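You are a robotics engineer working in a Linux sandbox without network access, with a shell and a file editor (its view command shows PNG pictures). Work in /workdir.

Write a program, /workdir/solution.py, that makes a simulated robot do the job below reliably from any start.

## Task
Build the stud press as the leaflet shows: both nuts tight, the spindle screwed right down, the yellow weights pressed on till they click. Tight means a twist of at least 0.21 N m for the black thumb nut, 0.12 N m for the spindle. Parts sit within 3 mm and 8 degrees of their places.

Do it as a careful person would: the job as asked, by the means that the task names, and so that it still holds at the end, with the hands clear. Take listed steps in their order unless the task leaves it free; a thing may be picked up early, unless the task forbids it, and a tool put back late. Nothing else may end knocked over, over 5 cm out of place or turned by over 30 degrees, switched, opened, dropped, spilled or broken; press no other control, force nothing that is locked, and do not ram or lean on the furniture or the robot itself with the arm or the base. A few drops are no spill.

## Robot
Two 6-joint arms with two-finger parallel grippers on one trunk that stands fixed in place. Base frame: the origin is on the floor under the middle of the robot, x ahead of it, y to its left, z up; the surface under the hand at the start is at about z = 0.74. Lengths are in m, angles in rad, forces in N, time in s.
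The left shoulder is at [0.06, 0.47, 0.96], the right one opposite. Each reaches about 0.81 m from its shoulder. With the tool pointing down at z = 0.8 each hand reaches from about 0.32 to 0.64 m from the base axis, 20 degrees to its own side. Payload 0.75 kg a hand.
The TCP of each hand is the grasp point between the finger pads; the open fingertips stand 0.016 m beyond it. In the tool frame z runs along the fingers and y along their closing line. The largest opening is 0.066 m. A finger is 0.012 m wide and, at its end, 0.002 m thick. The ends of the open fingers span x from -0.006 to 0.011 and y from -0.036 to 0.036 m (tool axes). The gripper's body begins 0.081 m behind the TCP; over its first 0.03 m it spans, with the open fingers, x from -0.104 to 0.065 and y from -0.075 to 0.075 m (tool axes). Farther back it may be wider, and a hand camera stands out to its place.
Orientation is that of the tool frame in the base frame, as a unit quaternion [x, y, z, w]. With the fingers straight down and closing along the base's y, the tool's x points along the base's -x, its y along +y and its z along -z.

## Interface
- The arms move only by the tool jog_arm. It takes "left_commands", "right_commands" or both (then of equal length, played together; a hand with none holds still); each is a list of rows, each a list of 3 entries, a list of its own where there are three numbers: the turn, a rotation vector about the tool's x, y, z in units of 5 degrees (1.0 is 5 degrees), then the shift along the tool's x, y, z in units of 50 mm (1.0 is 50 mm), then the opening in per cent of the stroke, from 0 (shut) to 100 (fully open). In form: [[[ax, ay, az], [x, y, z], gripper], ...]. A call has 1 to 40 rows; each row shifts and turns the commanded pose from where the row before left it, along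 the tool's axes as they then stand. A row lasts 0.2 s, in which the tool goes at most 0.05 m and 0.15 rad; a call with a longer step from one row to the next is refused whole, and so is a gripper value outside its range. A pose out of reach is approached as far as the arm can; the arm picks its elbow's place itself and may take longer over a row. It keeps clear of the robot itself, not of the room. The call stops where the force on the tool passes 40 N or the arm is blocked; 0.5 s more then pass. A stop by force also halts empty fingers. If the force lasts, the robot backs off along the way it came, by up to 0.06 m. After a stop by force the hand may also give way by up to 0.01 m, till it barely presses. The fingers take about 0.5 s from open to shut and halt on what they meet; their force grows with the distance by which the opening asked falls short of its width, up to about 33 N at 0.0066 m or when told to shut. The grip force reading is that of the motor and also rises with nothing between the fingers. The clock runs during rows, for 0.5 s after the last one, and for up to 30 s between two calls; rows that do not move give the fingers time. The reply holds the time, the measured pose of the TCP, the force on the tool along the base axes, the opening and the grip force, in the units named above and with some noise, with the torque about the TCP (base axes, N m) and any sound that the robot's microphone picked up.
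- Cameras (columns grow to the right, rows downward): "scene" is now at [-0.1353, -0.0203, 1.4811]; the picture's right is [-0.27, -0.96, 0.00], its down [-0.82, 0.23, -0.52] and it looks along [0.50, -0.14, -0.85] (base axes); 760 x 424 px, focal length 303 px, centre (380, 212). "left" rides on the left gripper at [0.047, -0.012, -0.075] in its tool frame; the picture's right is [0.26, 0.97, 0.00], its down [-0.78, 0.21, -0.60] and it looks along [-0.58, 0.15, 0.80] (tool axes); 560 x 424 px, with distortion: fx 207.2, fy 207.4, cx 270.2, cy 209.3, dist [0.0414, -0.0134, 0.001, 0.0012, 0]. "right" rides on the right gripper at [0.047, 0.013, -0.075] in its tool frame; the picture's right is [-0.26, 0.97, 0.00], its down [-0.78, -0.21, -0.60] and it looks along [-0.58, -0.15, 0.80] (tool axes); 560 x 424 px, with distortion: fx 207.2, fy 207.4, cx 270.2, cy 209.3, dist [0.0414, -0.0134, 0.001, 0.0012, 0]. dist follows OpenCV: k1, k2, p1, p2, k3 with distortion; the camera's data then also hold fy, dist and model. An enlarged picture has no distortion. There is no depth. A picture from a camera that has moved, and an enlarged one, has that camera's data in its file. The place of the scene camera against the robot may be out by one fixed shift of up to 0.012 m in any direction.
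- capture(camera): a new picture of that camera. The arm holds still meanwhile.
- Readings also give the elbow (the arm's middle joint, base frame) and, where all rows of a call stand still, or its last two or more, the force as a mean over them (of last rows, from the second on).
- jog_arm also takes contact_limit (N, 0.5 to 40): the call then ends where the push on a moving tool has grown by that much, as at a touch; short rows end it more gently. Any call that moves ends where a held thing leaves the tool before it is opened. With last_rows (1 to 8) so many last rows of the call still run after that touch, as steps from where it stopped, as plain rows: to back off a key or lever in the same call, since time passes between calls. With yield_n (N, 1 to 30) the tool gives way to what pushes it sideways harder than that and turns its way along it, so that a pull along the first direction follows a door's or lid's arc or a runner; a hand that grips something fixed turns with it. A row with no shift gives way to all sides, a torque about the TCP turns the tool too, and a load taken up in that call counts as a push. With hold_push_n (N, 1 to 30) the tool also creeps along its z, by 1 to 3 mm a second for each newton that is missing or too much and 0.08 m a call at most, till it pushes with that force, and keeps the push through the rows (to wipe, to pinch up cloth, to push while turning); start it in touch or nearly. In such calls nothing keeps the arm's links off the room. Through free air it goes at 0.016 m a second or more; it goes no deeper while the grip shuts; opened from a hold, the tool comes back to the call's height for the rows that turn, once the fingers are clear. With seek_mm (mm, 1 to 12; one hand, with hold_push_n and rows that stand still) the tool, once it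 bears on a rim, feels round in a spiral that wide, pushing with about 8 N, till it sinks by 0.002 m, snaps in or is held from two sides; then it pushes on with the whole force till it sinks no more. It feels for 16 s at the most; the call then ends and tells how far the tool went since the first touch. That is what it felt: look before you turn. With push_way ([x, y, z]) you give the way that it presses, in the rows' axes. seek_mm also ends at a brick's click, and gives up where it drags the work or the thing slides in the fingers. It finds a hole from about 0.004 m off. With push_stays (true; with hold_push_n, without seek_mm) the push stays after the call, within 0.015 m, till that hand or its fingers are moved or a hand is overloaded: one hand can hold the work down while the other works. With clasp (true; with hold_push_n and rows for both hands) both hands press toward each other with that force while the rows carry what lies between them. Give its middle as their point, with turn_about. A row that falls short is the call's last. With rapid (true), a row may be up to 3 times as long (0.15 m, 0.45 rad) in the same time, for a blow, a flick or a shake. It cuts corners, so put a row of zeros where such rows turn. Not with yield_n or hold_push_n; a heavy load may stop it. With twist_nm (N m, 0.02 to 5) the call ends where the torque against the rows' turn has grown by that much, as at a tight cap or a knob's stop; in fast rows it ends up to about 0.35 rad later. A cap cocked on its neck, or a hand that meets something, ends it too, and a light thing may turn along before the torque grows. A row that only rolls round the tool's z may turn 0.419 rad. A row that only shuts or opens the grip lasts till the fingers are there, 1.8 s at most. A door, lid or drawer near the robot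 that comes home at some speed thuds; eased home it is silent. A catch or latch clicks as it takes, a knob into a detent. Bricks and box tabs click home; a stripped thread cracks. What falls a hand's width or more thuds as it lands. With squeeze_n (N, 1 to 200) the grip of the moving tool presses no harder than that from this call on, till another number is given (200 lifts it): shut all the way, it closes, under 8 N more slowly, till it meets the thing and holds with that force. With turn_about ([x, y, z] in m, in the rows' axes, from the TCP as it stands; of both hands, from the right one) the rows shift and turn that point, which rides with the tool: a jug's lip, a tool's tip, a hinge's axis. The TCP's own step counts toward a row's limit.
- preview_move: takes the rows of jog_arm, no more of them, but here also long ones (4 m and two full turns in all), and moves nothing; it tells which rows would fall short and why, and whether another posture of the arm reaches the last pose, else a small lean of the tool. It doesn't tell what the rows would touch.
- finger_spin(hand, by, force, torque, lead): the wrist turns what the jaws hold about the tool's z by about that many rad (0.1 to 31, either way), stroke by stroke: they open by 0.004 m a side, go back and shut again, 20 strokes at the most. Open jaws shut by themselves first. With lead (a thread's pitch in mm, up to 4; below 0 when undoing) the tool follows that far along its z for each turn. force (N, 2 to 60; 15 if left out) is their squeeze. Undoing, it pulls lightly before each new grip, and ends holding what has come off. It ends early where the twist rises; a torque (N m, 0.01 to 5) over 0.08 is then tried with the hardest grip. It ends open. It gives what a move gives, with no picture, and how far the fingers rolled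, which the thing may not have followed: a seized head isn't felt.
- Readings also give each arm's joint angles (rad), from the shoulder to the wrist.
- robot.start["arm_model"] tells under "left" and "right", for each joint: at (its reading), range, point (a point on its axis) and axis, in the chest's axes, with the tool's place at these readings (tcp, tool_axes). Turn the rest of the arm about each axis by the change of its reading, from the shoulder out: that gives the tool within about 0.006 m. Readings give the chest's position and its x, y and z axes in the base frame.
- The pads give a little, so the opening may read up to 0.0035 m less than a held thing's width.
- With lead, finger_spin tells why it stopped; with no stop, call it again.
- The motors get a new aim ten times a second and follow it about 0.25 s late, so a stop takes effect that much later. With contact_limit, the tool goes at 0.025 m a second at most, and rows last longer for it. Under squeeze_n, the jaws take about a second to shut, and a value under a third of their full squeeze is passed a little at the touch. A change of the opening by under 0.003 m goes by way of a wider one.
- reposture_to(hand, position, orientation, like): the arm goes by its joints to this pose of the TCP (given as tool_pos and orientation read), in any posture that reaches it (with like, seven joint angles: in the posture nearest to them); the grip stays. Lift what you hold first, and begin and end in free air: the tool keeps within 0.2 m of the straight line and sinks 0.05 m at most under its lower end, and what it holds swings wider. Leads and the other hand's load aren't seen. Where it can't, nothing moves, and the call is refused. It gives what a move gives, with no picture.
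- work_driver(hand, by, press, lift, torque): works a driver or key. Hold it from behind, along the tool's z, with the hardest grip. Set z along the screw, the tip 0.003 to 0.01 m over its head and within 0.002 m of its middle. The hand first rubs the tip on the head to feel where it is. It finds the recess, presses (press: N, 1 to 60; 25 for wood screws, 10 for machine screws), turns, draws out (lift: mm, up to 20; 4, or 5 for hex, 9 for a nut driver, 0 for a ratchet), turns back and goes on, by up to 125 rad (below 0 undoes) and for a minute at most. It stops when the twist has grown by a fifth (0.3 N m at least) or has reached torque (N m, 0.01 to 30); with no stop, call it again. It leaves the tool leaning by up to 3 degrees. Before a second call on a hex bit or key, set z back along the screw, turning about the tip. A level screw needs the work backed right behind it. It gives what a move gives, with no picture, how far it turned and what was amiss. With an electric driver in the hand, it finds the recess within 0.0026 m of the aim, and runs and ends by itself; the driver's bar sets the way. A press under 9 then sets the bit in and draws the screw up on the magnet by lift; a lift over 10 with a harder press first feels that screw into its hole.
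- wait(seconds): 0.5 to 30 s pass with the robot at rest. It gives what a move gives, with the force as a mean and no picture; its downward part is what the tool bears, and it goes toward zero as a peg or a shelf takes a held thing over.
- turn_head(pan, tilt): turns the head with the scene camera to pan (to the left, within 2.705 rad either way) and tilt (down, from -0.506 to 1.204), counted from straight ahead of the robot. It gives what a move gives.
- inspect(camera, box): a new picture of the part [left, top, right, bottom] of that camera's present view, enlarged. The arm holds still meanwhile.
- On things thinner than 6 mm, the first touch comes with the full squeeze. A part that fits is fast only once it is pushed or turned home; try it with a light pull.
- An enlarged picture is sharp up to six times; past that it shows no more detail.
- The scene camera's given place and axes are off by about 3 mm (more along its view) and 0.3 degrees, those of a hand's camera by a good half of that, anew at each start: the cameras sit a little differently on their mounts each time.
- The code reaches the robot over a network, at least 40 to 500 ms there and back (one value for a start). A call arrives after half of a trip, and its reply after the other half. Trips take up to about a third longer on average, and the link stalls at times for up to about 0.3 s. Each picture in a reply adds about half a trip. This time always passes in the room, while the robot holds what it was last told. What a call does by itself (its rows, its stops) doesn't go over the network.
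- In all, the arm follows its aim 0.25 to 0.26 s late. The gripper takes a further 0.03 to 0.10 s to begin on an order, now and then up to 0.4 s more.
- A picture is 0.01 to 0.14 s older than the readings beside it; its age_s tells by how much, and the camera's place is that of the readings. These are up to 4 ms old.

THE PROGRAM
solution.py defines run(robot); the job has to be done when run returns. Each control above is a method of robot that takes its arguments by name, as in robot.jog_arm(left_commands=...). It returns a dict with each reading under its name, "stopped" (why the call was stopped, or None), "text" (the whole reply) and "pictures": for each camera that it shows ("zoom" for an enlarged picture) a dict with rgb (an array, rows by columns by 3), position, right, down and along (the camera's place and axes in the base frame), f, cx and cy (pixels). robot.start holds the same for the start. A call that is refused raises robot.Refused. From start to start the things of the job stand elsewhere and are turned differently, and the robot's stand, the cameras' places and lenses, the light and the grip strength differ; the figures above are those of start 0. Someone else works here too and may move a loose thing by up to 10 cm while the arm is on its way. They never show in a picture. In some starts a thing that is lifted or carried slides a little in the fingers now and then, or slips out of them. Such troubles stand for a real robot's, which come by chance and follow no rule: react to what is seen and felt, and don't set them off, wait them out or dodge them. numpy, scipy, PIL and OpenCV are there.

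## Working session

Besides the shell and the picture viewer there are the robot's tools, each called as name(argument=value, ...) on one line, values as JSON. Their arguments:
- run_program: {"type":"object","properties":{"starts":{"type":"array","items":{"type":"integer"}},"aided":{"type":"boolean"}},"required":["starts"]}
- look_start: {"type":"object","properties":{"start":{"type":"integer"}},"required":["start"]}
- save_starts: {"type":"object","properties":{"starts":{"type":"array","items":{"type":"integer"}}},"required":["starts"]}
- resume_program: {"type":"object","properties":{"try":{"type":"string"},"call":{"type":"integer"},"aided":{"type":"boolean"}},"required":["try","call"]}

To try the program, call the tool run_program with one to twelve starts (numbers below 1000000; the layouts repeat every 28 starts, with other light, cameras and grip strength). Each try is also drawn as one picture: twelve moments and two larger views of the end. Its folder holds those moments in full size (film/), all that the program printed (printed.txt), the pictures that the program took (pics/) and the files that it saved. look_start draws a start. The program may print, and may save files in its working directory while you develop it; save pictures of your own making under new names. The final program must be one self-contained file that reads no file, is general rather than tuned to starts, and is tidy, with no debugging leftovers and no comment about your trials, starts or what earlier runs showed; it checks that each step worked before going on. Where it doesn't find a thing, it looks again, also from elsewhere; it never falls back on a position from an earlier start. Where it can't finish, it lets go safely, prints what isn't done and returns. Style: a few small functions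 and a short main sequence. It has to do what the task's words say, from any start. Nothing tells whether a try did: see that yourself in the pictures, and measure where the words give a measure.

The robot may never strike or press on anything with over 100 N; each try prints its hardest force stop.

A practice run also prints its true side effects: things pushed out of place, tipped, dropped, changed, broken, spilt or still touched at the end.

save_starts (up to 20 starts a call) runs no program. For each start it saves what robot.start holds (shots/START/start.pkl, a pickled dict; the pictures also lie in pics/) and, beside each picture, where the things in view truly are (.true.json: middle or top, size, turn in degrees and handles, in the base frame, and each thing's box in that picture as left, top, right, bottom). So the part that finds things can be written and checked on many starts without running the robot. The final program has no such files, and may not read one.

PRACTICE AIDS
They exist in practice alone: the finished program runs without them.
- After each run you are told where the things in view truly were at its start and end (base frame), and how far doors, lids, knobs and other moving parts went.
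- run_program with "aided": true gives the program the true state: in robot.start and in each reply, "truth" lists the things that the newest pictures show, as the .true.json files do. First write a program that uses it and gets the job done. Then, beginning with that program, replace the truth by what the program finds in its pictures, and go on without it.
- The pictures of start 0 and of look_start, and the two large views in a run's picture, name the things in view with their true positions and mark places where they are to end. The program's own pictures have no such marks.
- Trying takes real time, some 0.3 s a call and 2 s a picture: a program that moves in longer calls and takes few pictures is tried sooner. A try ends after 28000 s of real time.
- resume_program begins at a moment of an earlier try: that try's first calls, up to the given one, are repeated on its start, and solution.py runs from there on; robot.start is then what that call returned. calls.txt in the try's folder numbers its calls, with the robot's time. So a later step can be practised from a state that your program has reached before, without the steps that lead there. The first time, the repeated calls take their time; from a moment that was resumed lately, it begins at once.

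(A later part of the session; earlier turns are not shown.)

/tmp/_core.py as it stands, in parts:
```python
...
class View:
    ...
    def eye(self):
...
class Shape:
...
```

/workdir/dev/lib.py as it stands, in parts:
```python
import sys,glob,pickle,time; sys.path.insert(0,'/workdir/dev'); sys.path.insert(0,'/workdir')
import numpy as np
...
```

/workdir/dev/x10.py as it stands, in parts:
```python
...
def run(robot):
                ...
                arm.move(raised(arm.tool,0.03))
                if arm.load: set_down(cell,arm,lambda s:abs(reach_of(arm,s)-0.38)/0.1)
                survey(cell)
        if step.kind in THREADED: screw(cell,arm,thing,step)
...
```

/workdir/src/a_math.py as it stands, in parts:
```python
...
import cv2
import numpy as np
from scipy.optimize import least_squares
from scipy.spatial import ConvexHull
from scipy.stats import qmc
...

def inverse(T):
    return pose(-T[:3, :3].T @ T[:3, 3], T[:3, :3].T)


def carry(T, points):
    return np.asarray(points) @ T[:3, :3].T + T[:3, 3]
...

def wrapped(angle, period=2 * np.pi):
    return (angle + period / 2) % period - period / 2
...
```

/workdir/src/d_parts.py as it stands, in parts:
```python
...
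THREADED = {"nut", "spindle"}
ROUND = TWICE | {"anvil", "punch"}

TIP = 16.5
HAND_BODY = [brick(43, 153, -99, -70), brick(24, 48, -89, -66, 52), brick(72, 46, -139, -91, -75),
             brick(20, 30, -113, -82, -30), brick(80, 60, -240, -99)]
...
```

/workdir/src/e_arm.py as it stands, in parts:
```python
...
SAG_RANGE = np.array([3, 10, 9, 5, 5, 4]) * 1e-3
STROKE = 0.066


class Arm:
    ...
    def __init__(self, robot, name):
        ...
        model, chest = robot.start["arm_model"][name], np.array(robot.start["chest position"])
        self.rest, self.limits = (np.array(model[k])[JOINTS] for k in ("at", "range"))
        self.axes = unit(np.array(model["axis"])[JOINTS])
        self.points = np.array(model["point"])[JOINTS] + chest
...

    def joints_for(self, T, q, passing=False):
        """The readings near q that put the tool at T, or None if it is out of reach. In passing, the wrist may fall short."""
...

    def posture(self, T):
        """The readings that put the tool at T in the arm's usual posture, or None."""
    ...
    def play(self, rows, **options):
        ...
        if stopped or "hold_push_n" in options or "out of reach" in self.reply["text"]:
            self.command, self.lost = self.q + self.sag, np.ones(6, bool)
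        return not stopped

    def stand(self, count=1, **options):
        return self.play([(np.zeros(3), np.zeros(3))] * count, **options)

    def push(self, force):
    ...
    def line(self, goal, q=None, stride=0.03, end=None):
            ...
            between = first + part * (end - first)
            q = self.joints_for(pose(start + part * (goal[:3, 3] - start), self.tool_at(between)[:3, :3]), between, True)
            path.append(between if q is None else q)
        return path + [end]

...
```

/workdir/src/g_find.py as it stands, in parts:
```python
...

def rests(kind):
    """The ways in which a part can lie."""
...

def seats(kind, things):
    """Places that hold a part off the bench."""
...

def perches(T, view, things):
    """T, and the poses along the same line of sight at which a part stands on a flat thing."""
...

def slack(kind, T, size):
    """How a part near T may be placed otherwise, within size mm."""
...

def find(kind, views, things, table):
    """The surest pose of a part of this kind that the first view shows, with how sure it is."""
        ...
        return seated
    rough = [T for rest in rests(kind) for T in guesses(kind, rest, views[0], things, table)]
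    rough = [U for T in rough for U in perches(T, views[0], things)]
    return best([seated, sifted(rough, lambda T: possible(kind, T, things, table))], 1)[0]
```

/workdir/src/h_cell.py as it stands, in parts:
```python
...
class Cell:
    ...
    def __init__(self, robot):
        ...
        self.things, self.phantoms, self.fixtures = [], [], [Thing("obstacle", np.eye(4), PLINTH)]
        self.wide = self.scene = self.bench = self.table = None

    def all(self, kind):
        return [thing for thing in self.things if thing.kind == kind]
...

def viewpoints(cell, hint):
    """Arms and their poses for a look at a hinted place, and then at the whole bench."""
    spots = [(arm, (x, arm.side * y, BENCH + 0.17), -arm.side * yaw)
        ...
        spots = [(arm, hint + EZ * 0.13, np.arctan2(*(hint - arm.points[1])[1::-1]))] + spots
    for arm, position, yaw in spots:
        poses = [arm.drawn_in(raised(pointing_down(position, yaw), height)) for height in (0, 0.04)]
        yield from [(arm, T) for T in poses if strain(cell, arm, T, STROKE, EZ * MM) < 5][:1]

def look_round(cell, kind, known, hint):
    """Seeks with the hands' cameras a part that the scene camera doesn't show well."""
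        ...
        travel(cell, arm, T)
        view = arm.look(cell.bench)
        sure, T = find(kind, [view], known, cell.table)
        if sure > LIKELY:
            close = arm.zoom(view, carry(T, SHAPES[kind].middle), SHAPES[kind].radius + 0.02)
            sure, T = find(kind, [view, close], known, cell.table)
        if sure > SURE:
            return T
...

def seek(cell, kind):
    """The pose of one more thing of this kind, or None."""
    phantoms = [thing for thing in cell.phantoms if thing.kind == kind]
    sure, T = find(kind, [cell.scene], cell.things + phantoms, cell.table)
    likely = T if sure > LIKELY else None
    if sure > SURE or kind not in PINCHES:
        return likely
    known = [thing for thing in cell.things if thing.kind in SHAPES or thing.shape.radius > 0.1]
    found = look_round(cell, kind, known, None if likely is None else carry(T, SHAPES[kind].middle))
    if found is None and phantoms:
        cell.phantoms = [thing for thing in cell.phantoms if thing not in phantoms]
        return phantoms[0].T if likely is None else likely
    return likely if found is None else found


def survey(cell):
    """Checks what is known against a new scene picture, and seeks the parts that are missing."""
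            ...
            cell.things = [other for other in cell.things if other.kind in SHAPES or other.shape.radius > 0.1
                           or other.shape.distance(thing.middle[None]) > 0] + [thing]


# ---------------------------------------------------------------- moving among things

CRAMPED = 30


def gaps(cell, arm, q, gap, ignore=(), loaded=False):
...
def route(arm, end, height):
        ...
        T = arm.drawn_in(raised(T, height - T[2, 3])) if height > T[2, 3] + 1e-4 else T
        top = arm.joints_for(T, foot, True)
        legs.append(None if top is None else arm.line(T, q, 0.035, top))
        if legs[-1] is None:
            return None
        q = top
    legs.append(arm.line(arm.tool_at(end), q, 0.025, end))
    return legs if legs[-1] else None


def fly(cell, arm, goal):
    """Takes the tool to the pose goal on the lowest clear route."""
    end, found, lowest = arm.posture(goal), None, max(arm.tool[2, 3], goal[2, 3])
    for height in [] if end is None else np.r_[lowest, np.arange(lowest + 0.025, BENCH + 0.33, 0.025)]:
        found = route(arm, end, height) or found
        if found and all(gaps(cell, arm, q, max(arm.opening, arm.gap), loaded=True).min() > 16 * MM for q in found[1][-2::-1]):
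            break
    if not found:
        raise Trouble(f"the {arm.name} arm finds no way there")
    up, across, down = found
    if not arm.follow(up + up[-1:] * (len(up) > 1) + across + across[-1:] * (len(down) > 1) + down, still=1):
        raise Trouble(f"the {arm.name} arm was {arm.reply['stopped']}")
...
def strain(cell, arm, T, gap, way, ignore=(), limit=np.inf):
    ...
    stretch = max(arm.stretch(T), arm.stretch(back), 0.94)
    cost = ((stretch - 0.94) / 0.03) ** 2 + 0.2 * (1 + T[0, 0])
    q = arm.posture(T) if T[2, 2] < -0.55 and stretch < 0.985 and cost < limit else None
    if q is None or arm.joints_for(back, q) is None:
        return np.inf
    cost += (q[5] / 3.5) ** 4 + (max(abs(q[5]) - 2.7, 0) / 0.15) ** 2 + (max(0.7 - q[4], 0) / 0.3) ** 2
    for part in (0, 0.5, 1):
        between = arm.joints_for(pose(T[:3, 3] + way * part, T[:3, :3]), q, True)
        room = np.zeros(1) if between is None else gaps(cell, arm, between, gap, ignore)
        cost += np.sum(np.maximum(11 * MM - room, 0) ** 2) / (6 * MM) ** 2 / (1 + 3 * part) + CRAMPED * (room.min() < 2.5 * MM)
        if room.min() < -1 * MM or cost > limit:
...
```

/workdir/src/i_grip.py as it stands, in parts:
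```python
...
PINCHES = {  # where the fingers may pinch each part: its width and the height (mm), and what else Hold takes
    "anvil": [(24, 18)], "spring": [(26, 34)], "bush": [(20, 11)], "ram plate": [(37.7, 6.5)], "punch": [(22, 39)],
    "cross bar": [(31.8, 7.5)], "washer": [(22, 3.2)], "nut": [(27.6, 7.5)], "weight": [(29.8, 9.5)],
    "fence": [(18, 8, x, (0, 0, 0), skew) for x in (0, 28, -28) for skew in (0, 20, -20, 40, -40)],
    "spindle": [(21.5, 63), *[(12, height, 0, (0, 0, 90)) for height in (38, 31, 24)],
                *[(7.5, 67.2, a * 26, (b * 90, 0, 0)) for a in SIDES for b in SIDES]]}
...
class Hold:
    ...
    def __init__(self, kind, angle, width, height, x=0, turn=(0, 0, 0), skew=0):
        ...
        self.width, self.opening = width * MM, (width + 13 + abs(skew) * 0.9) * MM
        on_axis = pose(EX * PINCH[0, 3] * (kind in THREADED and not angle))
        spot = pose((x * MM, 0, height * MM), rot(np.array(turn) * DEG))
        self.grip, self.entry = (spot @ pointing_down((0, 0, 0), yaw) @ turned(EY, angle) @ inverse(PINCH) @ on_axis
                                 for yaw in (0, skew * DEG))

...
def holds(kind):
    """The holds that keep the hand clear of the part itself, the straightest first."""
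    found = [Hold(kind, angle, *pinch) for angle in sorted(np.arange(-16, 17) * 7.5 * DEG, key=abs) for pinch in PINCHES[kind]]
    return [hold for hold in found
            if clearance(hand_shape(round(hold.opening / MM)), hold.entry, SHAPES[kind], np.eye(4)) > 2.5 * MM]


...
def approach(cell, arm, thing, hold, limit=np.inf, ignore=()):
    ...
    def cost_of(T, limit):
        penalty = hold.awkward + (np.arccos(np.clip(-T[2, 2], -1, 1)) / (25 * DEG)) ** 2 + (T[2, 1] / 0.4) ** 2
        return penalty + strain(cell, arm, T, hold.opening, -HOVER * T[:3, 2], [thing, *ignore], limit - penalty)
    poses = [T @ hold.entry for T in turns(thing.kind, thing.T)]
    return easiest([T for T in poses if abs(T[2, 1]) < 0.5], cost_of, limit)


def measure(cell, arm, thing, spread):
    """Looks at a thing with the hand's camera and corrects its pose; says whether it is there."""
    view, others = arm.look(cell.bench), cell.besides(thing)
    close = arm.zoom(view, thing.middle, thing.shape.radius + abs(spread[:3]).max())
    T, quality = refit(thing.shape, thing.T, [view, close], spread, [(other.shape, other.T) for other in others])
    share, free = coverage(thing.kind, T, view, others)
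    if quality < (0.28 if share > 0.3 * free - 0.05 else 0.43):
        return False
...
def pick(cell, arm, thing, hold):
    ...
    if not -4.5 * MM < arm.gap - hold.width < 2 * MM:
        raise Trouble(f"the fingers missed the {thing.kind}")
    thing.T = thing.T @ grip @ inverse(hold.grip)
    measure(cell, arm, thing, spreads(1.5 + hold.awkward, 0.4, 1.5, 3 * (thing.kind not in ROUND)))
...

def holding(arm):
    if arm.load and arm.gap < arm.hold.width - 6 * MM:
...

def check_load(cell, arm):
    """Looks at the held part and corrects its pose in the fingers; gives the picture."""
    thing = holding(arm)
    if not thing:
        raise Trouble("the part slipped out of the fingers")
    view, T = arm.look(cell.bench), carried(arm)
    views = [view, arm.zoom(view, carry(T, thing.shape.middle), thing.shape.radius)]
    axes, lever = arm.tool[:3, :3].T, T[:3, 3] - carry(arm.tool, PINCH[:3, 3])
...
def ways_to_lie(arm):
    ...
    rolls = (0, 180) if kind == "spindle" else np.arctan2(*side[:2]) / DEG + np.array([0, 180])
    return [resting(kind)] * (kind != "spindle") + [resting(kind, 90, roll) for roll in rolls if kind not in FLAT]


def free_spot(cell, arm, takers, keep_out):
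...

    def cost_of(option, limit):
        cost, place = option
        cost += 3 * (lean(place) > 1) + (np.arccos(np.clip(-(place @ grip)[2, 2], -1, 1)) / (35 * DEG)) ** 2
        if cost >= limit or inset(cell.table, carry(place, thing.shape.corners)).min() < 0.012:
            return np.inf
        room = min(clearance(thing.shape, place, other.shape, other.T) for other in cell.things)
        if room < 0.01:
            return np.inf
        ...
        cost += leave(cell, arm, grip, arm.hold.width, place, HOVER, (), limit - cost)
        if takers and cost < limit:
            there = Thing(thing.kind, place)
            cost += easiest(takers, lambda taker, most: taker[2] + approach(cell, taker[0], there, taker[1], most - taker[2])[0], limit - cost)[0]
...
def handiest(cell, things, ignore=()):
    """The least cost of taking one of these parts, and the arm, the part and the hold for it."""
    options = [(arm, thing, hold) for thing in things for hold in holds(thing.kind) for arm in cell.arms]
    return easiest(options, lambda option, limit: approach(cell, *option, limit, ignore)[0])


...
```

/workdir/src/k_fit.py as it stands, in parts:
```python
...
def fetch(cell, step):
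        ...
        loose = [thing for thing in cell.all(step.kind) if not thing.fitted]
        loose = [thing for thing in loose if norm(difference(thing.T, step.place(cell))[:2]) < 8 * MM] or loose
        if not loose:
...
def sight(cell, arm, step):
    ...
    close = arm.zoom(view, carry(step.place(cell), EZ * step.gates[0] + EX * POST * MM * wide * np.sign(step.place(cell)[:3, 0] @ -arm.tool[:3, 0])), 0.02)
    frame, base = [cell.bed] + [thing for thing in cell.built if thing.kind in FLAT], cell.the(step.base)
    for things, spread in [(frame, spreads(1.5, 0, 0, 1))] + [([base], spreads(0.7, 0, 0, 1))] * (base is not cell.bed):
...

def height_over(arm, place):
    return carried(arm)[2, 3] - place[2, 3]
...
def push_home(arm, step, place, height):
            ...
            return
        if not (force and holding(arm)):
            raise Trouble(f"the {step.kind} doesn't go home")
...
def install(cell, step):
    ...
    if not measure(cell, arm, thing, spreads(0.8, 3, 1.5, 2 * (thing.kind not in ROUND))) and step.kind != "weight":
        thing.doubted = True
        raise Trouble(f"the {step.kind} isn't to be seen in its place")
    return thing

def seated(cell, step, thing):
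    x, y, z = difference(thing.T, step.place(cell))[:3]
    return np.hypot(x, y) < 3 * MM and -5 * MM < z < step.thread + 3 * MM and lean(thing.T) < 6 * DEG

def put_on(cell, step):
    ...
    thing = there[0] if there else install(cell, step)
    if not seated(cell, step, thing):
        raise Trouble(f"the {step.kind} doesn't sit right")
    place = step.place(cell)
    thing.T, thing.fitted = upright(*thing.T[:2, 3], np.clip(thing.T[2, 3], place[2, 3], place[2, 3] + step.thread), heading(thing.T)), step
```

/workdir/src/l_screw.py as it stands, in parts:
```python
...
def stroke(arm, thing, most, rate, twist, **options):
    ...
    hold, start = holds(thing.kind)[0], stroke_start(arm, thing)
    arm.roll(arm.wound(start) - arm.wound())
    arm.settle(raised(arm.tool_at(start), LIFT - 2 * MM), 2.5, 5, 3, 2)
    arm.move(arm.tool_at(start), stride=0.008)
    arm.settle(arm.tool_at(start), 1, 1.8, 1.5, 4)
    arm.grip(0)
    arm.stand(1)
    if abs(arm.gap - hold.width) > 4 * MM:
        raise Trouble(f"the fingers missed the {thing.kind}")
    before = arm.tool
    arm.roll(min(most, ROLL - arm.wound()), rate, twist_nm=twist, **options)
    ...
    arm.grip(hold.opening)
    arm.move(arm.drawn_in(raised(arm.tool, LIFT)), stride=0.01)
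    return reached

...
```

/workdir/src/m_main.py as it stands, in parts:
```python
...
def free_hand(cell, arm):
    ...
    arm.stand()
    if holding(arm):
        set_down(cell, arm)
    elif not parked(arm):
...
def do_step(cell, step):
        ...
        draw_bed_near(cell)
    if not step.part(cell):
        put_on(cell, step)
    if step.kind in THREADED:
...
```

```bash
cd /workdir; cat > /tmp/e.py <<'E'
import sys; sys.path.insert(0,'/workdir/dev')
from ed import sub
sub('a_math.py','''def inverse(T):
    return pose(-T[:3, :3].T @ T[:3, 3], T[:3, :3].T)


''','')
sub('a_math.py','''import numpy as np
''','''import numpy as np
from numpy.linalg import inv as inverse
''')
# ---- arm
sub('e_arm.py','''STROKE = 0.066
''','''STROKE = 0.066
PLACE_FIRST = np.diag([1, 1, 1, 0.03, 0.03, 0.03])
''')
sub('e_arm.py','''        self.rest, self.limits = (np.array(model[k])[JOINTS] for k in ("at", "range"))
''','''        self.rest, limits = (np.array(model[k])[JOINTS] for k in ("at", "range"))
        self.low, self.high = limits[:, 0] + 0.05, limits[:, 1] - 0.05
        self.low[4] = 0.15
''')
s=open('/workdir/src/e_arm.py').read()
a=s[s.index('    def joints_for'):s.index('    def posture')]
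sub('e_arm.py',a,'''    def joints_for(self, T, q):
        """The readings near q that put the tool at T, or None if it is out of reach."""
        if self.stretch(T) > 0.993:
            return None
        for _ in range(25):
            now, J = self.jacobian(q + self.offsets)
            step = np.linalg.solve(J.T @ J + 1e-6 * np.eye(6), J.T @ difference(inverse(self.fix) @ T, now))
            q = q + step / max(1, abs(step).max() / 0.5)
            if abs(step).max() < 2e-4:
                q[5] = wrapped(q[5])
                return q if self.spare(q).min() > 0 else None
        return None

    def joints_passing(self, T, q):
        """Readings near q that put the tool at T's place, turned as nearly like T as the joints allow."""
        for _ in range(12):
            now, J = self.jacobian(q + self.offsets)
            J, error, step, free = PLACE_FIRST @ J, PLACE_FIRST @ difference(inverse(self.fix) @ T, now), np.zeros(6), np.ones(6, bool)
            for _ in range(2):
                K = J * free
                step += np.linalg.solve(K.T @ K + 1e-6 * np.eye(6), K.T @ (error - J @ step))
                step /= max(1, abs(step).max() / 0.4)
                free[:5] &= self.spare(q + step)[:5] >= 0
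                step[:5] = ((q + step).clip(self.low, self.high) - q)[:5]
            q = q + step
            if abs(step).max() < 1e-3:
                break
        return q.clip(self.low, self.high)

    def spare(self, q):
        """How far each joint is from the end of its range."""
        return np.minimum(q - self.low, self.high - q)

''')
sub('e_arm.py','''            q = self.joints_for(pose(start + part * (goal[:3, 3] - start), self.tool_at(between)[:3, :3]), between, True)
            path.append(between if q is None else q)
''','''            T = pose(start + part * (goal[:3, 3] - start), self.tool_at(between)[:3, :3])
            path.append(self.joints_passing(T, between) if self.stretch(T) < 0.999 else between)
''')
sub('e_arm.py','''            self.command, self.lost = self.q + self.sag, np.ones(6, bool)
        return not stopped
''','''            self.command, self.lost = self.q + self.sag, np.ones(6, bool)
        if self.load and self.gap < self.hold.width - 6 * MM:
            kind, self.load = self.load.kind, None
            raise Trouble(f"the {kind} slipped out of the fingers")
        return not stopped
''')
# ---- routes
sub('h_cell.py','''        top = arm.joints_for(T, foot, True)
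        legs.append(None if top is None else arm.line(T, q, 0.035, top))
        if legs[-1] is None:
            return None
        q = top
    legs.append(arm.line(arm.tool_at(end), q, 0.025, end))
    return legs if legs[-1] else None
''','''        top = arm.joints_passing(T, foot)
        legs.append(arm.line(arm.tool_at(top), q, 0.035, top))
        q = top
    return legs + [arm.line(arm.tool_at(end), q, 0.025, end)]
''')
sub('h_cell.py','''    end, found, lowest = arm.posture(goal), None, max(arm.tool[2, 3], goal[2, 3])
    for height in [] if end is None else np.r_[lowest, np.arange(lowest + 0.025, BENCH + 0.33, 0.025)]:
        found = route(arm, end, height) or found
        if found and all(gaps(cell, arm, q, max(arm.opening, arm.gap), loaded=True).min() > 16 * MM for q in found[1][-2::-1]):
            break
    if not found:
        raise Trouble(f"the {arm.name} arm finds no way there")
    up, across, down = found
''','''    end, lowest = arm.posture(goal), max(arm.tool[2, 3], goal[2, 3])
    if end is None:
        raise Trouble(f"the {arm.name} hand can't reach there")
    for height in np.r_[lowest, np.arange(lowest + 0.025, BENCH + 0.33, 0.025)]:
        up, across, down = route(arm, end, height)
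        if all(gaps(cell, arm, q, max(arm.opening, arm.gap), loaded=True).min() > 16 * MM for q in across[-2::-1]):
            break
''')
sub('h_cell.py','''    cost = ((stretch - 0.94) / 0.03) ** 2 + 0.2 * (1 + T[0, 0])
    q = arm.posture(T) if T[2, 2] < -0.55 and stretch < 0.985 and cost < limit else None
    if q is None or arm.joints_for(back, q) is None:
        return np.inf
''','''    cost = ((stretch - 0.94) / 0.03) ** 2 + 0.2 * (1 + T[0, 0]) + (max(slant(T) - 47 * DEG, 0) / (6 * DEG)) ** 2
    q = arm.posture(T) if slant(T) < 68 * DEG and stretch < 0.985 and cost < limit else None
    drawn = None if q is None else arm.joints_for(back, q)
    if drawn is None or (arm.spare(np.array([q, drawn])) < MARGINS).any():
        return np.inf
''')
sub('h_cell.py','''        between = arm.joints_for(pose(T[:3, 3] + way * part, T[:3, :3]), q, True)
        room = np.zeros(1) if between is None else gaps(cell, arm, between, gap, ignore)
''','''        room = gaps(cell, arm, arm.joints_passing(pose(T[:3, 3] + way * part, T[:3, :3]), q), gap, ignore)
''')
sub('h_cell.py','''CRAMPED = 30
''','''CRAMPED = 30
MARGINS = np.array([0.1, 0.02, 0, 0.1, 0.12, 0.08])
''')
sub('a_math.py','''def wrapped(''','''def slant(T):
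    """How far a tool at T is from pointing straight down."""
    return np.pi - lean(T)


def wrapped(''')
# ---- finding fallen parts
s=open('/workdir/src/g_find.py').read()
sub('g_find.py',s[s.index('def rests'):s.index('def seats')],'''def rests(kind, fallen):
    """The ways in which a part can lie; one that may have fallen can lie in more."""
    ways = {"spindle": [(90, 0), (70, 20), (70, -20)], "punch": [(90, 0)]}.get(kind, [])
    return [resting(kind, *way) for way in [(0, 0), *ways] + [(tip, 0) for tip in FALLEN.get(kind, []) * fallen]]


''')
sub('g_find.py',s[s.index('def perches'):s.index('def slack')],'''def perches(kind, T, view, things, fallen):
    """T, and the poses along the same line of sight at which a part rests on a flat thing."""
    found, foot = [T], carry(T, SHAPES[kind].middle[None]) * (1, 1, 0) + EZ * BENCH
    for thing in things:
        if thing.kind in FLAT and (fallen or lean(T) < 0.1):
            top = carry(thing.T, thing.shape.solids[0].corners)[:, 2].max()
            shift = (view.eye - foot[0]) * (top - BENCH) / (view.eye[2] - BENCH)
            if thing.shape.distance(carry(inverse(thing.T), foot + shift)) < 5 * MM:
                found = [pose(shift) @ T] + found * bool(thing.shape.distance(carry(inverse(thing.T), foot + EZ * 5 * MM)) > 2 * MM)
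    return found


''')
sub('g_find.py','def find(kind, views, things, table):','def find(kind, views, things, table, fallen=False):')
sub('g_find.py','''    rough = [T for rest in rests(kind) for T in guesses(kind, rest, views[0], things, table)]
    rough = [U for T in rough for U in perches(T, views[0], things)]
    return best([seated, sifted(rough, lambda T: possible(kind, T, things, table))], 1)[0]
''','''    found = [sifted([U for T in guesses(kind, rest, views[0], things, table) for U in perches(kind, T, views[0], things, fallen)],
                    lambda T: possible(kind, T, things, table)) for rest in rests(kind, fallen)]
    return best([seated, *found], 1)[0]
''')
sub('d_parts.py','''TIP = 16.5
''','''FALLEN = {"anvil": [90, 180], "fence": [90], "spring": [90], "bush": [107, 180], "punch": [180], "cross bar": [180], "nut": [90]}

TIP = 16.5
''')
sub('d_parts.py','''ROUND = TWICE | {"anvil", "punch"}

''','''ROUND = TWICE | {"anvil", "punch"}
''')
sub('h_cell.py','''        self.wide = self.scene = self.bench = self.table = None
''','''        self.wide = self.scene = self.bench = self.table = None
        self.begun = False
''')
sub('h_cell.py','''        sure, T = find(kind, [view], known, cell.table)
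''','''        sure, T = find(kind, [view], known, cell.table, cell.begun)
''')
sub('h_cell.py','''            sure, T = find(kind, [view, close], known, cell.table)
''','''            sure, T = find(kind, [view, close], known, cell.table, cell.begun)
''')
s=open('/workdir/src/h_cell.py').read()
sub('h_cell.py',s[s.index('def seek'):s.index('def survey')],'''def seek(cell, kind):
    """The pose of one more thing of this kind, or None. Once work has begun, a hand's camera has to see how it lies."""
    phantoms = [thing for thing in cell.phantoms if thing.kind == kind]
    sure, T = find(kind, [cell.scene], cell.things + phantoms, cell.table, cell.begun)
    likely = [T] * (sure > LIKELY) + [thing.T for thing in phantoms]
    if kind in PINCHES and (cell.begun or sure <= SURE):
        known = [thing for thing in cell.things if thing.kind in SHAPES or thing.shape.radius > 0.1]
        found = look_round(cell, kind, known, [carry(T, SHAPES[kind].middle) for T in likely])
        if found is not None:
            return found
        cell.phantoms = [thing for thing in cell.phantoms if thing not in phantoms]
    return likely[0] if likely else None


''')
sub('h_cell.py',s[s.index('def viewpoints'):s.index('    for arm, position, yaw in spots:')],'''def viewpoints(cell, hints):
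    """Arms and their poses for a look at the hinted places, and then at the whole bench."""
    nearest = [min(cell.arms, key=lambda arm: reach_of(arm, hint)) for hint in hints]
    spots = [(arm, hint + EZ * 0.13, np.arctan2(*(hint - arm.points[1])[1::-1])) for arm, hint in zip(nearest, hints)]
    spots += [(arm, (x, arm.side * y, BENCH + 0.17), -arm.side * yaw)
              for x, yaw in ((0.53, 2.75), (0.5, 0), (0.36, 0)) for arm in cell.arms for y in (0.44, 0.17)]
''')
sub('h_cell.py','for height in (0, 0.04)]','for height in (0, 0.04, 0.08)]')
sub('h_cell.py','def look_round(cell, kind, known, hint):','def look_round(cell, kind, known, hints):')
sub('h_cell.py','viewpoints(cell, hint):\n        arm.opening','viewpoints(cell, hints):\n        arm.opening')
sub('h_cell.py','''                           or other.shape.distance(thing.middle[None]) > 0] + [thing]
''','''                           or other.shape.distance(thing.middle[None]) > 0] + [thing]
    cell.begun = True
''')
# ---- grips
s=open('/workdir/src/i_grip.py').read()
sub('i_grip.py',s[s.index('    "anvil": [(24, 18)]'):s.index('    "spindle": [(21.5')],'''    "anvil": [(24, 15.5)], "spring": [(26, 33)], "bush": [(20, 10), (26.7, 2.2)], "ram plate": [(37.7, 5.5)], "punch": [(22, 36)],
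    "cross bar": [(31.8, 5.5)], "washer": [(22, 3.2)], "nut": [(27.6, 6)], "weight": [(29.8, 7)],
    "fence": [*[(18, 6.5, x, (0, 0, 0), skew) for x in (0, 28, -28) for skew in (0, 20, -20, 40, -40)],
              *[(15.7, 7.8, 0, (a * 90, 0, 0)) for a in SIDES]],
''')
sub('i_grip.py','''        on_axis = pose(EX * PINCH[0, 3] * (kind in THREADED and not angle))
        spot = pose((x * MM, 0, height * MM), rot(np.array(turn) * DEG))
        self.grip, self.entry = (spot @ pointing_down((0, 0, 0), yaw) @ turned(EY, angle) @ inverse(PINCH) @ on_axis
''','''        depth = pose(EX * PINCH[0, 3] * (kind in THREADED and not angle) + EZ * 2.5 * MM * np.sin(angle) ** 2)
        spot = pose((x * MM, 0, height * MM), rot(np.array(turn) * DEG)) @ pose(EZ * 4.3 * MM * np.sin(2 * abs(angle)))
        self.grip, self.entry = (spot @ pointing_down((0, 0, 0), yaw) @ turned(EY, angle) @ inverse(PINCH) @ depth
''')
sub('i_grip.py','np.arange(-16, 17) * 7.5','np.arange(-19, 20) * 7.5')
sub('i_grip.py','''    return [hold for hold in found
            if clearance(hand_shape(round(hold.opening / MM)), hold.entry, SHAPES[kind], np.eye(4)) > 2.5 * MM]
''','''    return [hold for hold in found if all(clearance(hand_shape(round(gap / MM)), T, SHAPES[kind], np.eye(4)) > least * MM
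                                          for gap, T, least in ((hold.opening, hold.entry, 2.5), (hold.width, hold.grip, -1.5)))]
''')
sub('i_grip.py','(np.arccos(np.clip(-T[2, 2], -1, 1)) / (25 * DEG))','(slant(T) / (25 * DEG))')
sub('i_grip.py','if abs(T[2, 1]) < 0.5], cost_of','if abs(T[2, 1]) < 0.5 and T[2, 2] < -0.55], cost_of')
sub('i_grip.py','''def measure(cell, arm, thing, spread):''','''def hiding(cell, arm, *things):
    return [(other.shape, other.T) for other in cell.besides(*things)] + ([(arm.load.shape, carried(arm))] if arm.load else [])


def align(cell, arm, views):
    """Corrects the press's place on the bench, and the hand's height and lean, by the press's edges; says whether they show."""
    frame = [cell.bed] + [thing for thing in cell.built if thing.kind in FLAT]
    T, quality = refit(Group(frame), cell.bed.T, views, spreads(1.5, 1.5, 0.4, 1), hiding(cell, arm, *frame))
    if quality > 0.25:
        cell.relocate(cell.bed, upright(*T[:2, 3], BENCH, heading(T)))
        arm.fix = cell.bed.T @ inverse(T) @ arm.fix
        for view in views:
            view.T = cell.bed.T @ inverse(T) @ view.T
    return quality > 0.25


def on_press(cell, thing):
    spot = carry(inverse(cell.bed.T), thing.middle)
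    return thing is not cell.bed and ((cell.bed.shape.low < spot) & (spot < cell.bed.shape.high + EZ)).all()


def measure(cell, arm, thing, spread):''')
sub('i_grip.py','''    T, quality = refit(thing.shape, thing.T, [view, close], spread, [(other.shape, other.T) for other in others])
    share, free = coverage(thing.kind, T, view, others)
''','''    if on_press(cell, thing):
        align(cell, arm, [view, close])
    T, quality = refit(thing.shape, thing.T, [view, close], spread, hiding(cell, arm, thing))
    share, free = coverage(thing.kind, T, view, cell.besides(thing))
''')
sub('i_grip.py','view, others = arm.look(cell.bench), cell.besides(thing)','view = arm.look(cell.bench)')
sub('i_grip.py','''        raise Trouble(f"the fingers missed the {thing.kind}")
''','''        thing.doubted = True
        raise Trouble(f"the fingers missed the {thing.kind}")
''')
s=open('/workdir/src/i_grip.py').read()
sub('i_grip.py',s[s.index('def holding'):s.index('def check_load')],'')
sub('i_grip.py','''    thing = holding(arm)
    if not thing:
        raise Trouble("the part slipped out of the fingers")
    view, T = arm.look(cell.bench), carried(arm)
''','''    thing, view, T = arm.load, arm.look(cell.bench), carried(arm)
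''')
sub('i_grip.py','''    return [resting(kind)] * (kind != "spindle") + [resting(kind, 90, roll) for roll in rolls if kind not in FLAT]
''','''    return [resting(kind)] * (kind != "spindle") + [resting(kind, 107 if kind == "bush" else 90, roll) for roll in rolls]
''')
sub('i_grip.py','''        cost += 3 * (lean(place) > 1) + (np.arccos(np.clip(-(place @ grip)[2, 2], -1, 1)) / (35 * DEG)) ** 2
''','''        cost += (lean(place) > 1) * (3 if thing.kind in ("spindle", "punch") else 25) + (slant(place @ grip) / (35 * DEG)) ** 2
''')
sub('i_grip.py','''        if takers and cost < limit:
''','''        if takers and cost < limit and (lean(place) < 1 or thing.kind in ("spindle", "punch")):
''')
sub('i_grip.py','''    options = [(arm, thing, hold) for thing in things for hold in holds(thing.kind) for arm in cell.arms]
    return easiest(options, lambda option, limit: approach(cell, *option, limit, ignore)[0])
''','''    def cost_of(option, limit):
        _, thing, hold = option
        left_lying = 8 * (thing.kind != "spindle" and 62 * DEG < abs(hold.angle) > lean(thing.T) - 30 * DEG)
        return left_lying + approach(cell, *option, limit - left_lying, ignore)[0]

    return easiest([(arm, thing, hold) for thing in things for hold in holds(thing.kind) for arm in cell.arms], cost_of)
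''')
# ---- fitting
s=open('/workdir/src/k_fit.py').read()
sub('k_fit.py',s[s.index('    frame, base = [cell.bed]'):s.index('def height_over')],'''    if not align(cell, arm, [view, close]):
        cell.bed.doubted = True
        raise Trouble("the bed isn't where it was")
    if step.base != "bed":
        base = cell.the(step.base)
        T, quality = refit(base.shape, base.T, [view, close], spreads(0.8, 0.5, 0, 1), hiding(cell, arm, base))
        base.T = T if quality > 0.25 else base.T


''')
sub('k_fit.py','if not (force and holding(arm)):','if not force:')
sub('k_fit.py','[thing for thing in loose if norm(difference(thing.T, step.place(cell))[:2]) < 8 * MM] or loose','[thing for thing in loose if on_press(cell, thing)] or loose')
sub('k_fit.py','''    if not seated(cell, step, thing):
''','''    if not seated(cell, step, thing):
        thing.doubted = True
''')
sub('k_fit.py','-5 * MM < z','-7 * MM < z')
sub('m_main.py','    if holding(arm):\n        set_down','    if arm.load:\n        set_down')
sub('m_main.py','    if holding(arm):\n        bottom','    if arm.load:\n        bottom')
sub('m_main.py','''    if not step.part(cell):
''','''    for stray in [thing for thing in cell.loose if on_press(cell, thing) and thing.kind != step.kind]:
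        shift(cell, [stray])
    if not step.part(cell):
''')
# ---- screwing
sub('l_screw.py','''    arm.roll(arm.wound(start) - arm.wound())
    arm.settle(raised(arm.tool_at(start), LIFT - 2 * MM), 2.5, 5, 3, 2)
    arm.move(arm.tool_at(start), stride=0.008)
    arm.settle(arm.tool_at(start), 1, 1.8, 1.5, 4)
    arm.grip(0)
    arm.stand(1)
    if abs(arm.gap - hold.width) > 4 * MM:
        raise Trouble(f"the fingers missed the {thing.kind}")
''','''    T = arm.tool_at(start)
    arm.settle(arm.drawn_in(pose(T[:3, 3] + EZ * (LIFT + 2 * MM), arm.tool[:3, :3])), 6, 3.5, 5, 3)
    arm.roll(arm.wound(start) - arm.wound())
    arm.settle(raised(T, LIFT - 2 * MM), 2.5, 5, 3, 2)
    arm.move(T, stride=0.008)
    arm.settle(T, 1, 1.8, 1.5, 4)
    if arm.tool[2, 3] > T[2, 3] + 5 * MM:
        raise Trouble(f"the fingers don't get down round the {thing.kind}")
    arm.grip(0)
    arm.stand(1)
    if abs(arm.gap - hold.width) > 4 * MM:
        raise Trouble(f"the fingers missed the {thing.kind}")
''')
sub('l_screw.py','''    arm.move(arm.drawn_in(raised(arm.tool, LIFT)), stride=0.01)
''','''    arm.move(arm.drawn_in(raised(arm.tool, LIFT + 2 * MM + (thing.T @ hold.grip)[2, 3] - arm.tool[2, 3])), stride=0.01)
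''')
E
python3 /tmp/e.py; grep -n "slant" src/j_bed.py | head; grep -n "def lean" -A2 src/a_math.py; cat > /tmp/a.py <<'E'
from lib import *
for k in PINCHES:
    H=holds(k); import collections; d=collections.defaultdict(list)
    for h in H: d[(round(h.width/MM,1),round(h.awkward,1))].append(round(h.angle/DEG))
    print(k,len(H),{a:(min(b),max(b),len(b)) for a,b in d.items()})
E
./py /tmp/a.py
```

```text
88:        _, slant, height, angle, side = option
89:        return [upright(*point[:2], BENCH + height, way + slant + side * np.pi / 2) @ pointing_down((0, 0, 0), tilt=(0, angle))
93:        arm, slant, height, angle, _ = option
94:        cost = (slant / (8 * DEG)) ** 2 + (angle / (40 * DEG)) ** 2 + height / 0.05
88:def lean(T):
89-    return float(np.arccos(np.clip(T[2, 2], -1, 1)))
90-
anvil 39 {(24.0, 0.0): (-142, 142, 39)}
spring 39 {(26.0, 0.0): (-142, 142, 39)}
bush 61 {(20.0, 0.0): (-82, 75, 22), (26.7, 0.0): (-142, 142, 39)}
ram plate 39 {(37.7, 0.0): (-142, 142, 39)}
punch 39 {(22.0, 0.0): (-142, 142, 39)}
cross bar 39 {(31.8, 0.0): (-142, 142, 39)}
washer 39 {(22.0, 0.0): (-142, 142, 39)}
nut 39 {(27.6, 0.0): (-142, 142, 39)}
weight 39 {(29.8, 0.0): (-142, 142, 39)}
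fence 535 {(18.0, 0.0): (-142, 142, 39), (18.0, 2.0): (-142, 142, 78), (18.0, 4.0): (-142, 142, 30), (18.0, 2.8): (-142, 142, 78), (18.0, 4.8): (-142, 142, 120), (18.0, 6.8): (-142, 142, 112), (15.7, 0.0): (-142, 142, 78)}
spindle 178 {(21.5, 0.0): (-142, 142, 39), (7.5, 2.6): (-142, 142, 60), (12.0, 0.0): (-142, 142, 79)}
```

```bash
cd /workdir && wc -l src/*.py dev/harness.py dev/virt.py && cat build.sh && cat dev/harness.py
```

```text
   113 src/a_math.py
   197 src/b_view.py
   246 src/c_shape.py
    53 src/d_parts.py
   270 src/e_arm.py
    51 src/f_calib.py
   217 src/g_find.py
   249 src/h_cell.py
   266 src/i_grip.py
   173 src/j_bed.py
   184 src/k_fit.py
    92 src/l_screw.py
    63 src/m_main.py
    99 dev/harness.py
   117 dev/virt.py
  2390 total
#!/bin/bash
# usage: build.sh main_file  -> solution.py
cd /workdir; cat src/[a-y]_*.py "$@" > solution.py; python3 -m py_compile solution.py


import sys,os,time,pickle,glob,io,traceback; sys.path.insert(0,'/workdir/dev')
from rec import Rec
np.set_printoptions(precision=1,suppress=True,linewidth=190)
R=None; CELL=None; T0=time.time()
def note(*a):
    with open('log.txt','a') as f: print(f'[{R.calls:4d} {R.clock:6.0f}]',*a,file=f)
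def packed(v): return dict(T=v.T,focal=v.focal,centre=v.centre,dist=v.dist,size=v.size,bench_tone=v.__dict__.get('bench_tone'),rgb=cv2.imencode('.jpg',v.rgb,[1,96])[1],blocked=cv2.imencode('.png',v.blocked)[1])
def unpacked(d):
    v=View.__new__(View); v.__dict__.update(d); v.rgb=cv2.imdecode(d['rgb'],1); v.blocked=cv2.imdecode(d['blocked'],0); return v
def kind_of(shape): return next((k for k,v in SHAPES.items() if v is shape),None)
def flat_things(things): return [(t.kind,t.T,t.shape.corners if t.kind=='obstacle' else None,STEPS.index(t.fitted) if t.fitted else None) for t in things]
def unflat(th):
    out=[Thing(k,T,None if c is None else Shape(Solid(c/MM))) for k,T,c,f in th]
    for t,x in zip(out,th): t.fitted=None if x[3] is None else STEPS[x[3]]
    return out
def logged(path):
    d=pickle.load(open(sorted(glob.glob('/workdir/runs/'+path+'*.pkl'))[0],'rb')); d['views']=[unpacked(v) for v in d['views']]; return d
def said(a): return ' | '.join(l for l in a.reply['text'].split('\n') if not l.startswith(('left_','right_','chest','head','clock')))[:300]
def brief(x):
    if isinstance(x,Cell): return ''
    if isinstance(x,Arm): return x.name[0].upper()
    if isinstance(x,Thing): return f'{x.kind}@{np.round(x.T[:3,3]/MM).astype(int).tolist()}'+(f'/{lean(x.T)/DEG:.0f}' if lean(x.T)>0.1 else '')
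    if isinstance(x,Hold): return f'hold{x.angle/DEG:.0f}~{x.awkward:.0f}w{x.width/MM:.0f}'
    if isinstance(x,Step): return f'step{STEPS.index(x)}:{x.kind}'
    if isinstance(x,np.ndarray) and x.shape==(4,4): return ''
    if isinstance(x,(list,tuple)): return '['+' '.join(filter(None,[brief(y) for y in x[:3]]))+']'
    if isinstance(x,(float,np.floating)): return f'{x:.4g}'
    return str(x)
def traced(name,after=None,enter=True):
    f=globals()[name]
    def g(*a,**k):
        if enter: note('>',name,*filter(None,[brief(x) for x in a]))
        try: r=f(*a,**k)
        except Exception as e:
            if not hasattr(e,'told'):
                e.told=True; note('TROUBLE',name,repr(e))
                if not isinstance(e,Trouble): note(traceback.format_exc()[-900:])
                dump_state('trouble')
            raise
        if after: after(r,*a,**k)
        return r
    globals()[name]=g
def dump_state(tag,views=()):
    c=CELL; pickle.dump(dict(things=flat_things(c.things),table=c.table and c.table.shape.corners,truth=R.truth,views=[packed(v) for v in views],
        arms=[dict(q=a.q,fix=a.fix,offsets=a.offsets,mount=a.mount,gap=a.gap,load=a.load and a.load.kind,load_pose=a.load_pose) for a in c.arms]),open(f's{R.calls:04d}_{tag}.pkl','wb'))
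_refit=refit
def refit(shape,T,views,spread,others=()):
    U,q=_refit(shape,T,views,spread,others); tag=sys._getframe(1).f_code.co_name; kind=kind_of(shape.members[0][0] if isinstance(shape,Group) else shape); d=difference(U,T)
    note('   ',tag,kind,U[:3,3]/MM,'lean %.1f'%(lean(U)/DEG),'d',d[:3]/MM,d[3:]/DEG,'q %.2f'%q)
    pickle.dump(dict(kind=kind,T0=T,T=U,spread=spread,others=[(kind_of(s),V) for s,V in others if kind_of(s)],views=[packed(v) for v in views]),open(f'v{R.calls:04d}_{tag}_{kind.replace(" ","")}.pkl','wb'))
    return U,q
_find=find
def find(kind,views,things,table):
    q,T=_find(kind,views,things,table); hand=views[0].dist.any()
    if hand or q<0.4: note('    find',kind,'hand' if hand else '','%.2f'%q,None if T is None else (T[:3,3]/MM,round(lean(T)/DEG)))
    if hand and len(views)==1: dump_state('look_'+kind.replace(' ',''),views)
    return q,T
def state(a,place=None):
    s=f"F {a.read('force')} T {np.round(a.read('torque')*1000)} gap {a.gap/MM:.1f} {a.reply['stopped'] or ''}"
    if place is not None and a.load: d=difference(carried(a),place); s=f'{d[:3]/MM} {d[3:]/DEG} '+s
    return s
_init=Cell.__init__
def _cell(s,robot):
    global CELL; CELL=s; _init(s,robot)
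Cell.__init__=_cell
def _surveyed(r,cell):
    note('  bed',brief(cell.bed) if cell.all('bed') else None,'%.0f'%(heading(cell.bed.T)/DEG) if cell.all('bed') else '','lacks',[k for k in SHAPES if cell.lacks(k)],'clutter',len(cell.all('obstacle'))); dump_state('survey',[cell.scene])
traced('learn_bench'); traced('survey',_surveyed); traced('do_step',lambda r,c,s:note('DONE',brief(s),'cpu %.0f real %.0f'%(time.process_time(),time.time()-T0)))
for _n in ('pick','set_down','shift','tow','look_round','clear_hands','screw_down','tighten','line_up'): traced(_n)
traced('free_hand',enter=False); traced('let_go',enter=False); traced('park',enter=False)
traced('peck',lambda r,a,place,gate:note('   peck %.1f'%(gate/MM),bool(r),state(a,place)),False)
traced('push_home',lambda r,a,step,place,h:note('   home %.1f'%(h/MM),state(a,place),a.snapped),False)
traced('stroke',lambda r,a,t,most,rate,tw,**o:note('   stroke',tw,o,r,LAST['twist']),False)
traced('height_of',lambda r,c,a,t:note('   height %.1f'%(r/MM),'yaw %.0f'%(wrapped(heading(t.T)-heading(c.bed.T),np.pi)/DEG)),False)
_play=Arm.play; PLAYS=[]; LAST={}
def _logged_play(a,rows,**o):
    q0=a.q; c=a.command; ok=_play(a,rows,**o); text=a.reply['text']
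    PLAYS.append(dict(call=R.calls,arm=a.name,q0=q0,q=a.q,c=c,sag=a.sag,n=len(rows),o=o,ok=ok,F=a.read('force'),T=a.read('torque'),clock=R.clock,said=said(a),tool=a.tool,gap=a.gap,opening=a.opening,grip=a.read('grasp_force')))
    if 'twist_nm' in o: LAST['twist']=f"rolled {a.wound()-a.wound(q0):.2f} grip {a.read('grasp_force'):.0f} "+state(a)
    elif not ok or 'heard' in text or 'out of reach' in text: note('   !',a.name,said(a),state(a))
    return ok
Arm.play=_logged_play
_run=run
class Enough(BaseException): pass
_clear=clear_hands; FAILS=[]
def clear_hands(cell):
    FAILS.append(R.clock)
    if len(FAILS)>CAP[0] or R.clock>CAP[1]: raise Enough
    _clear(cell)
CAP=(5,2300)
traced('haul',lambda r,a,end:note('   hauled, left',difference(end,a.tool)[:3]/MM,state(a)),False)
def run(robot):
    global R
    R=Rec(robot)
    try: _run(R); dump_state('end'); note('END')
    except Enough: dump_state('end'); note('GAVE UP'); print('dev cap reached')
    finally: pickle.dump(PLAYS,open('plays.pkl','wb'))
```

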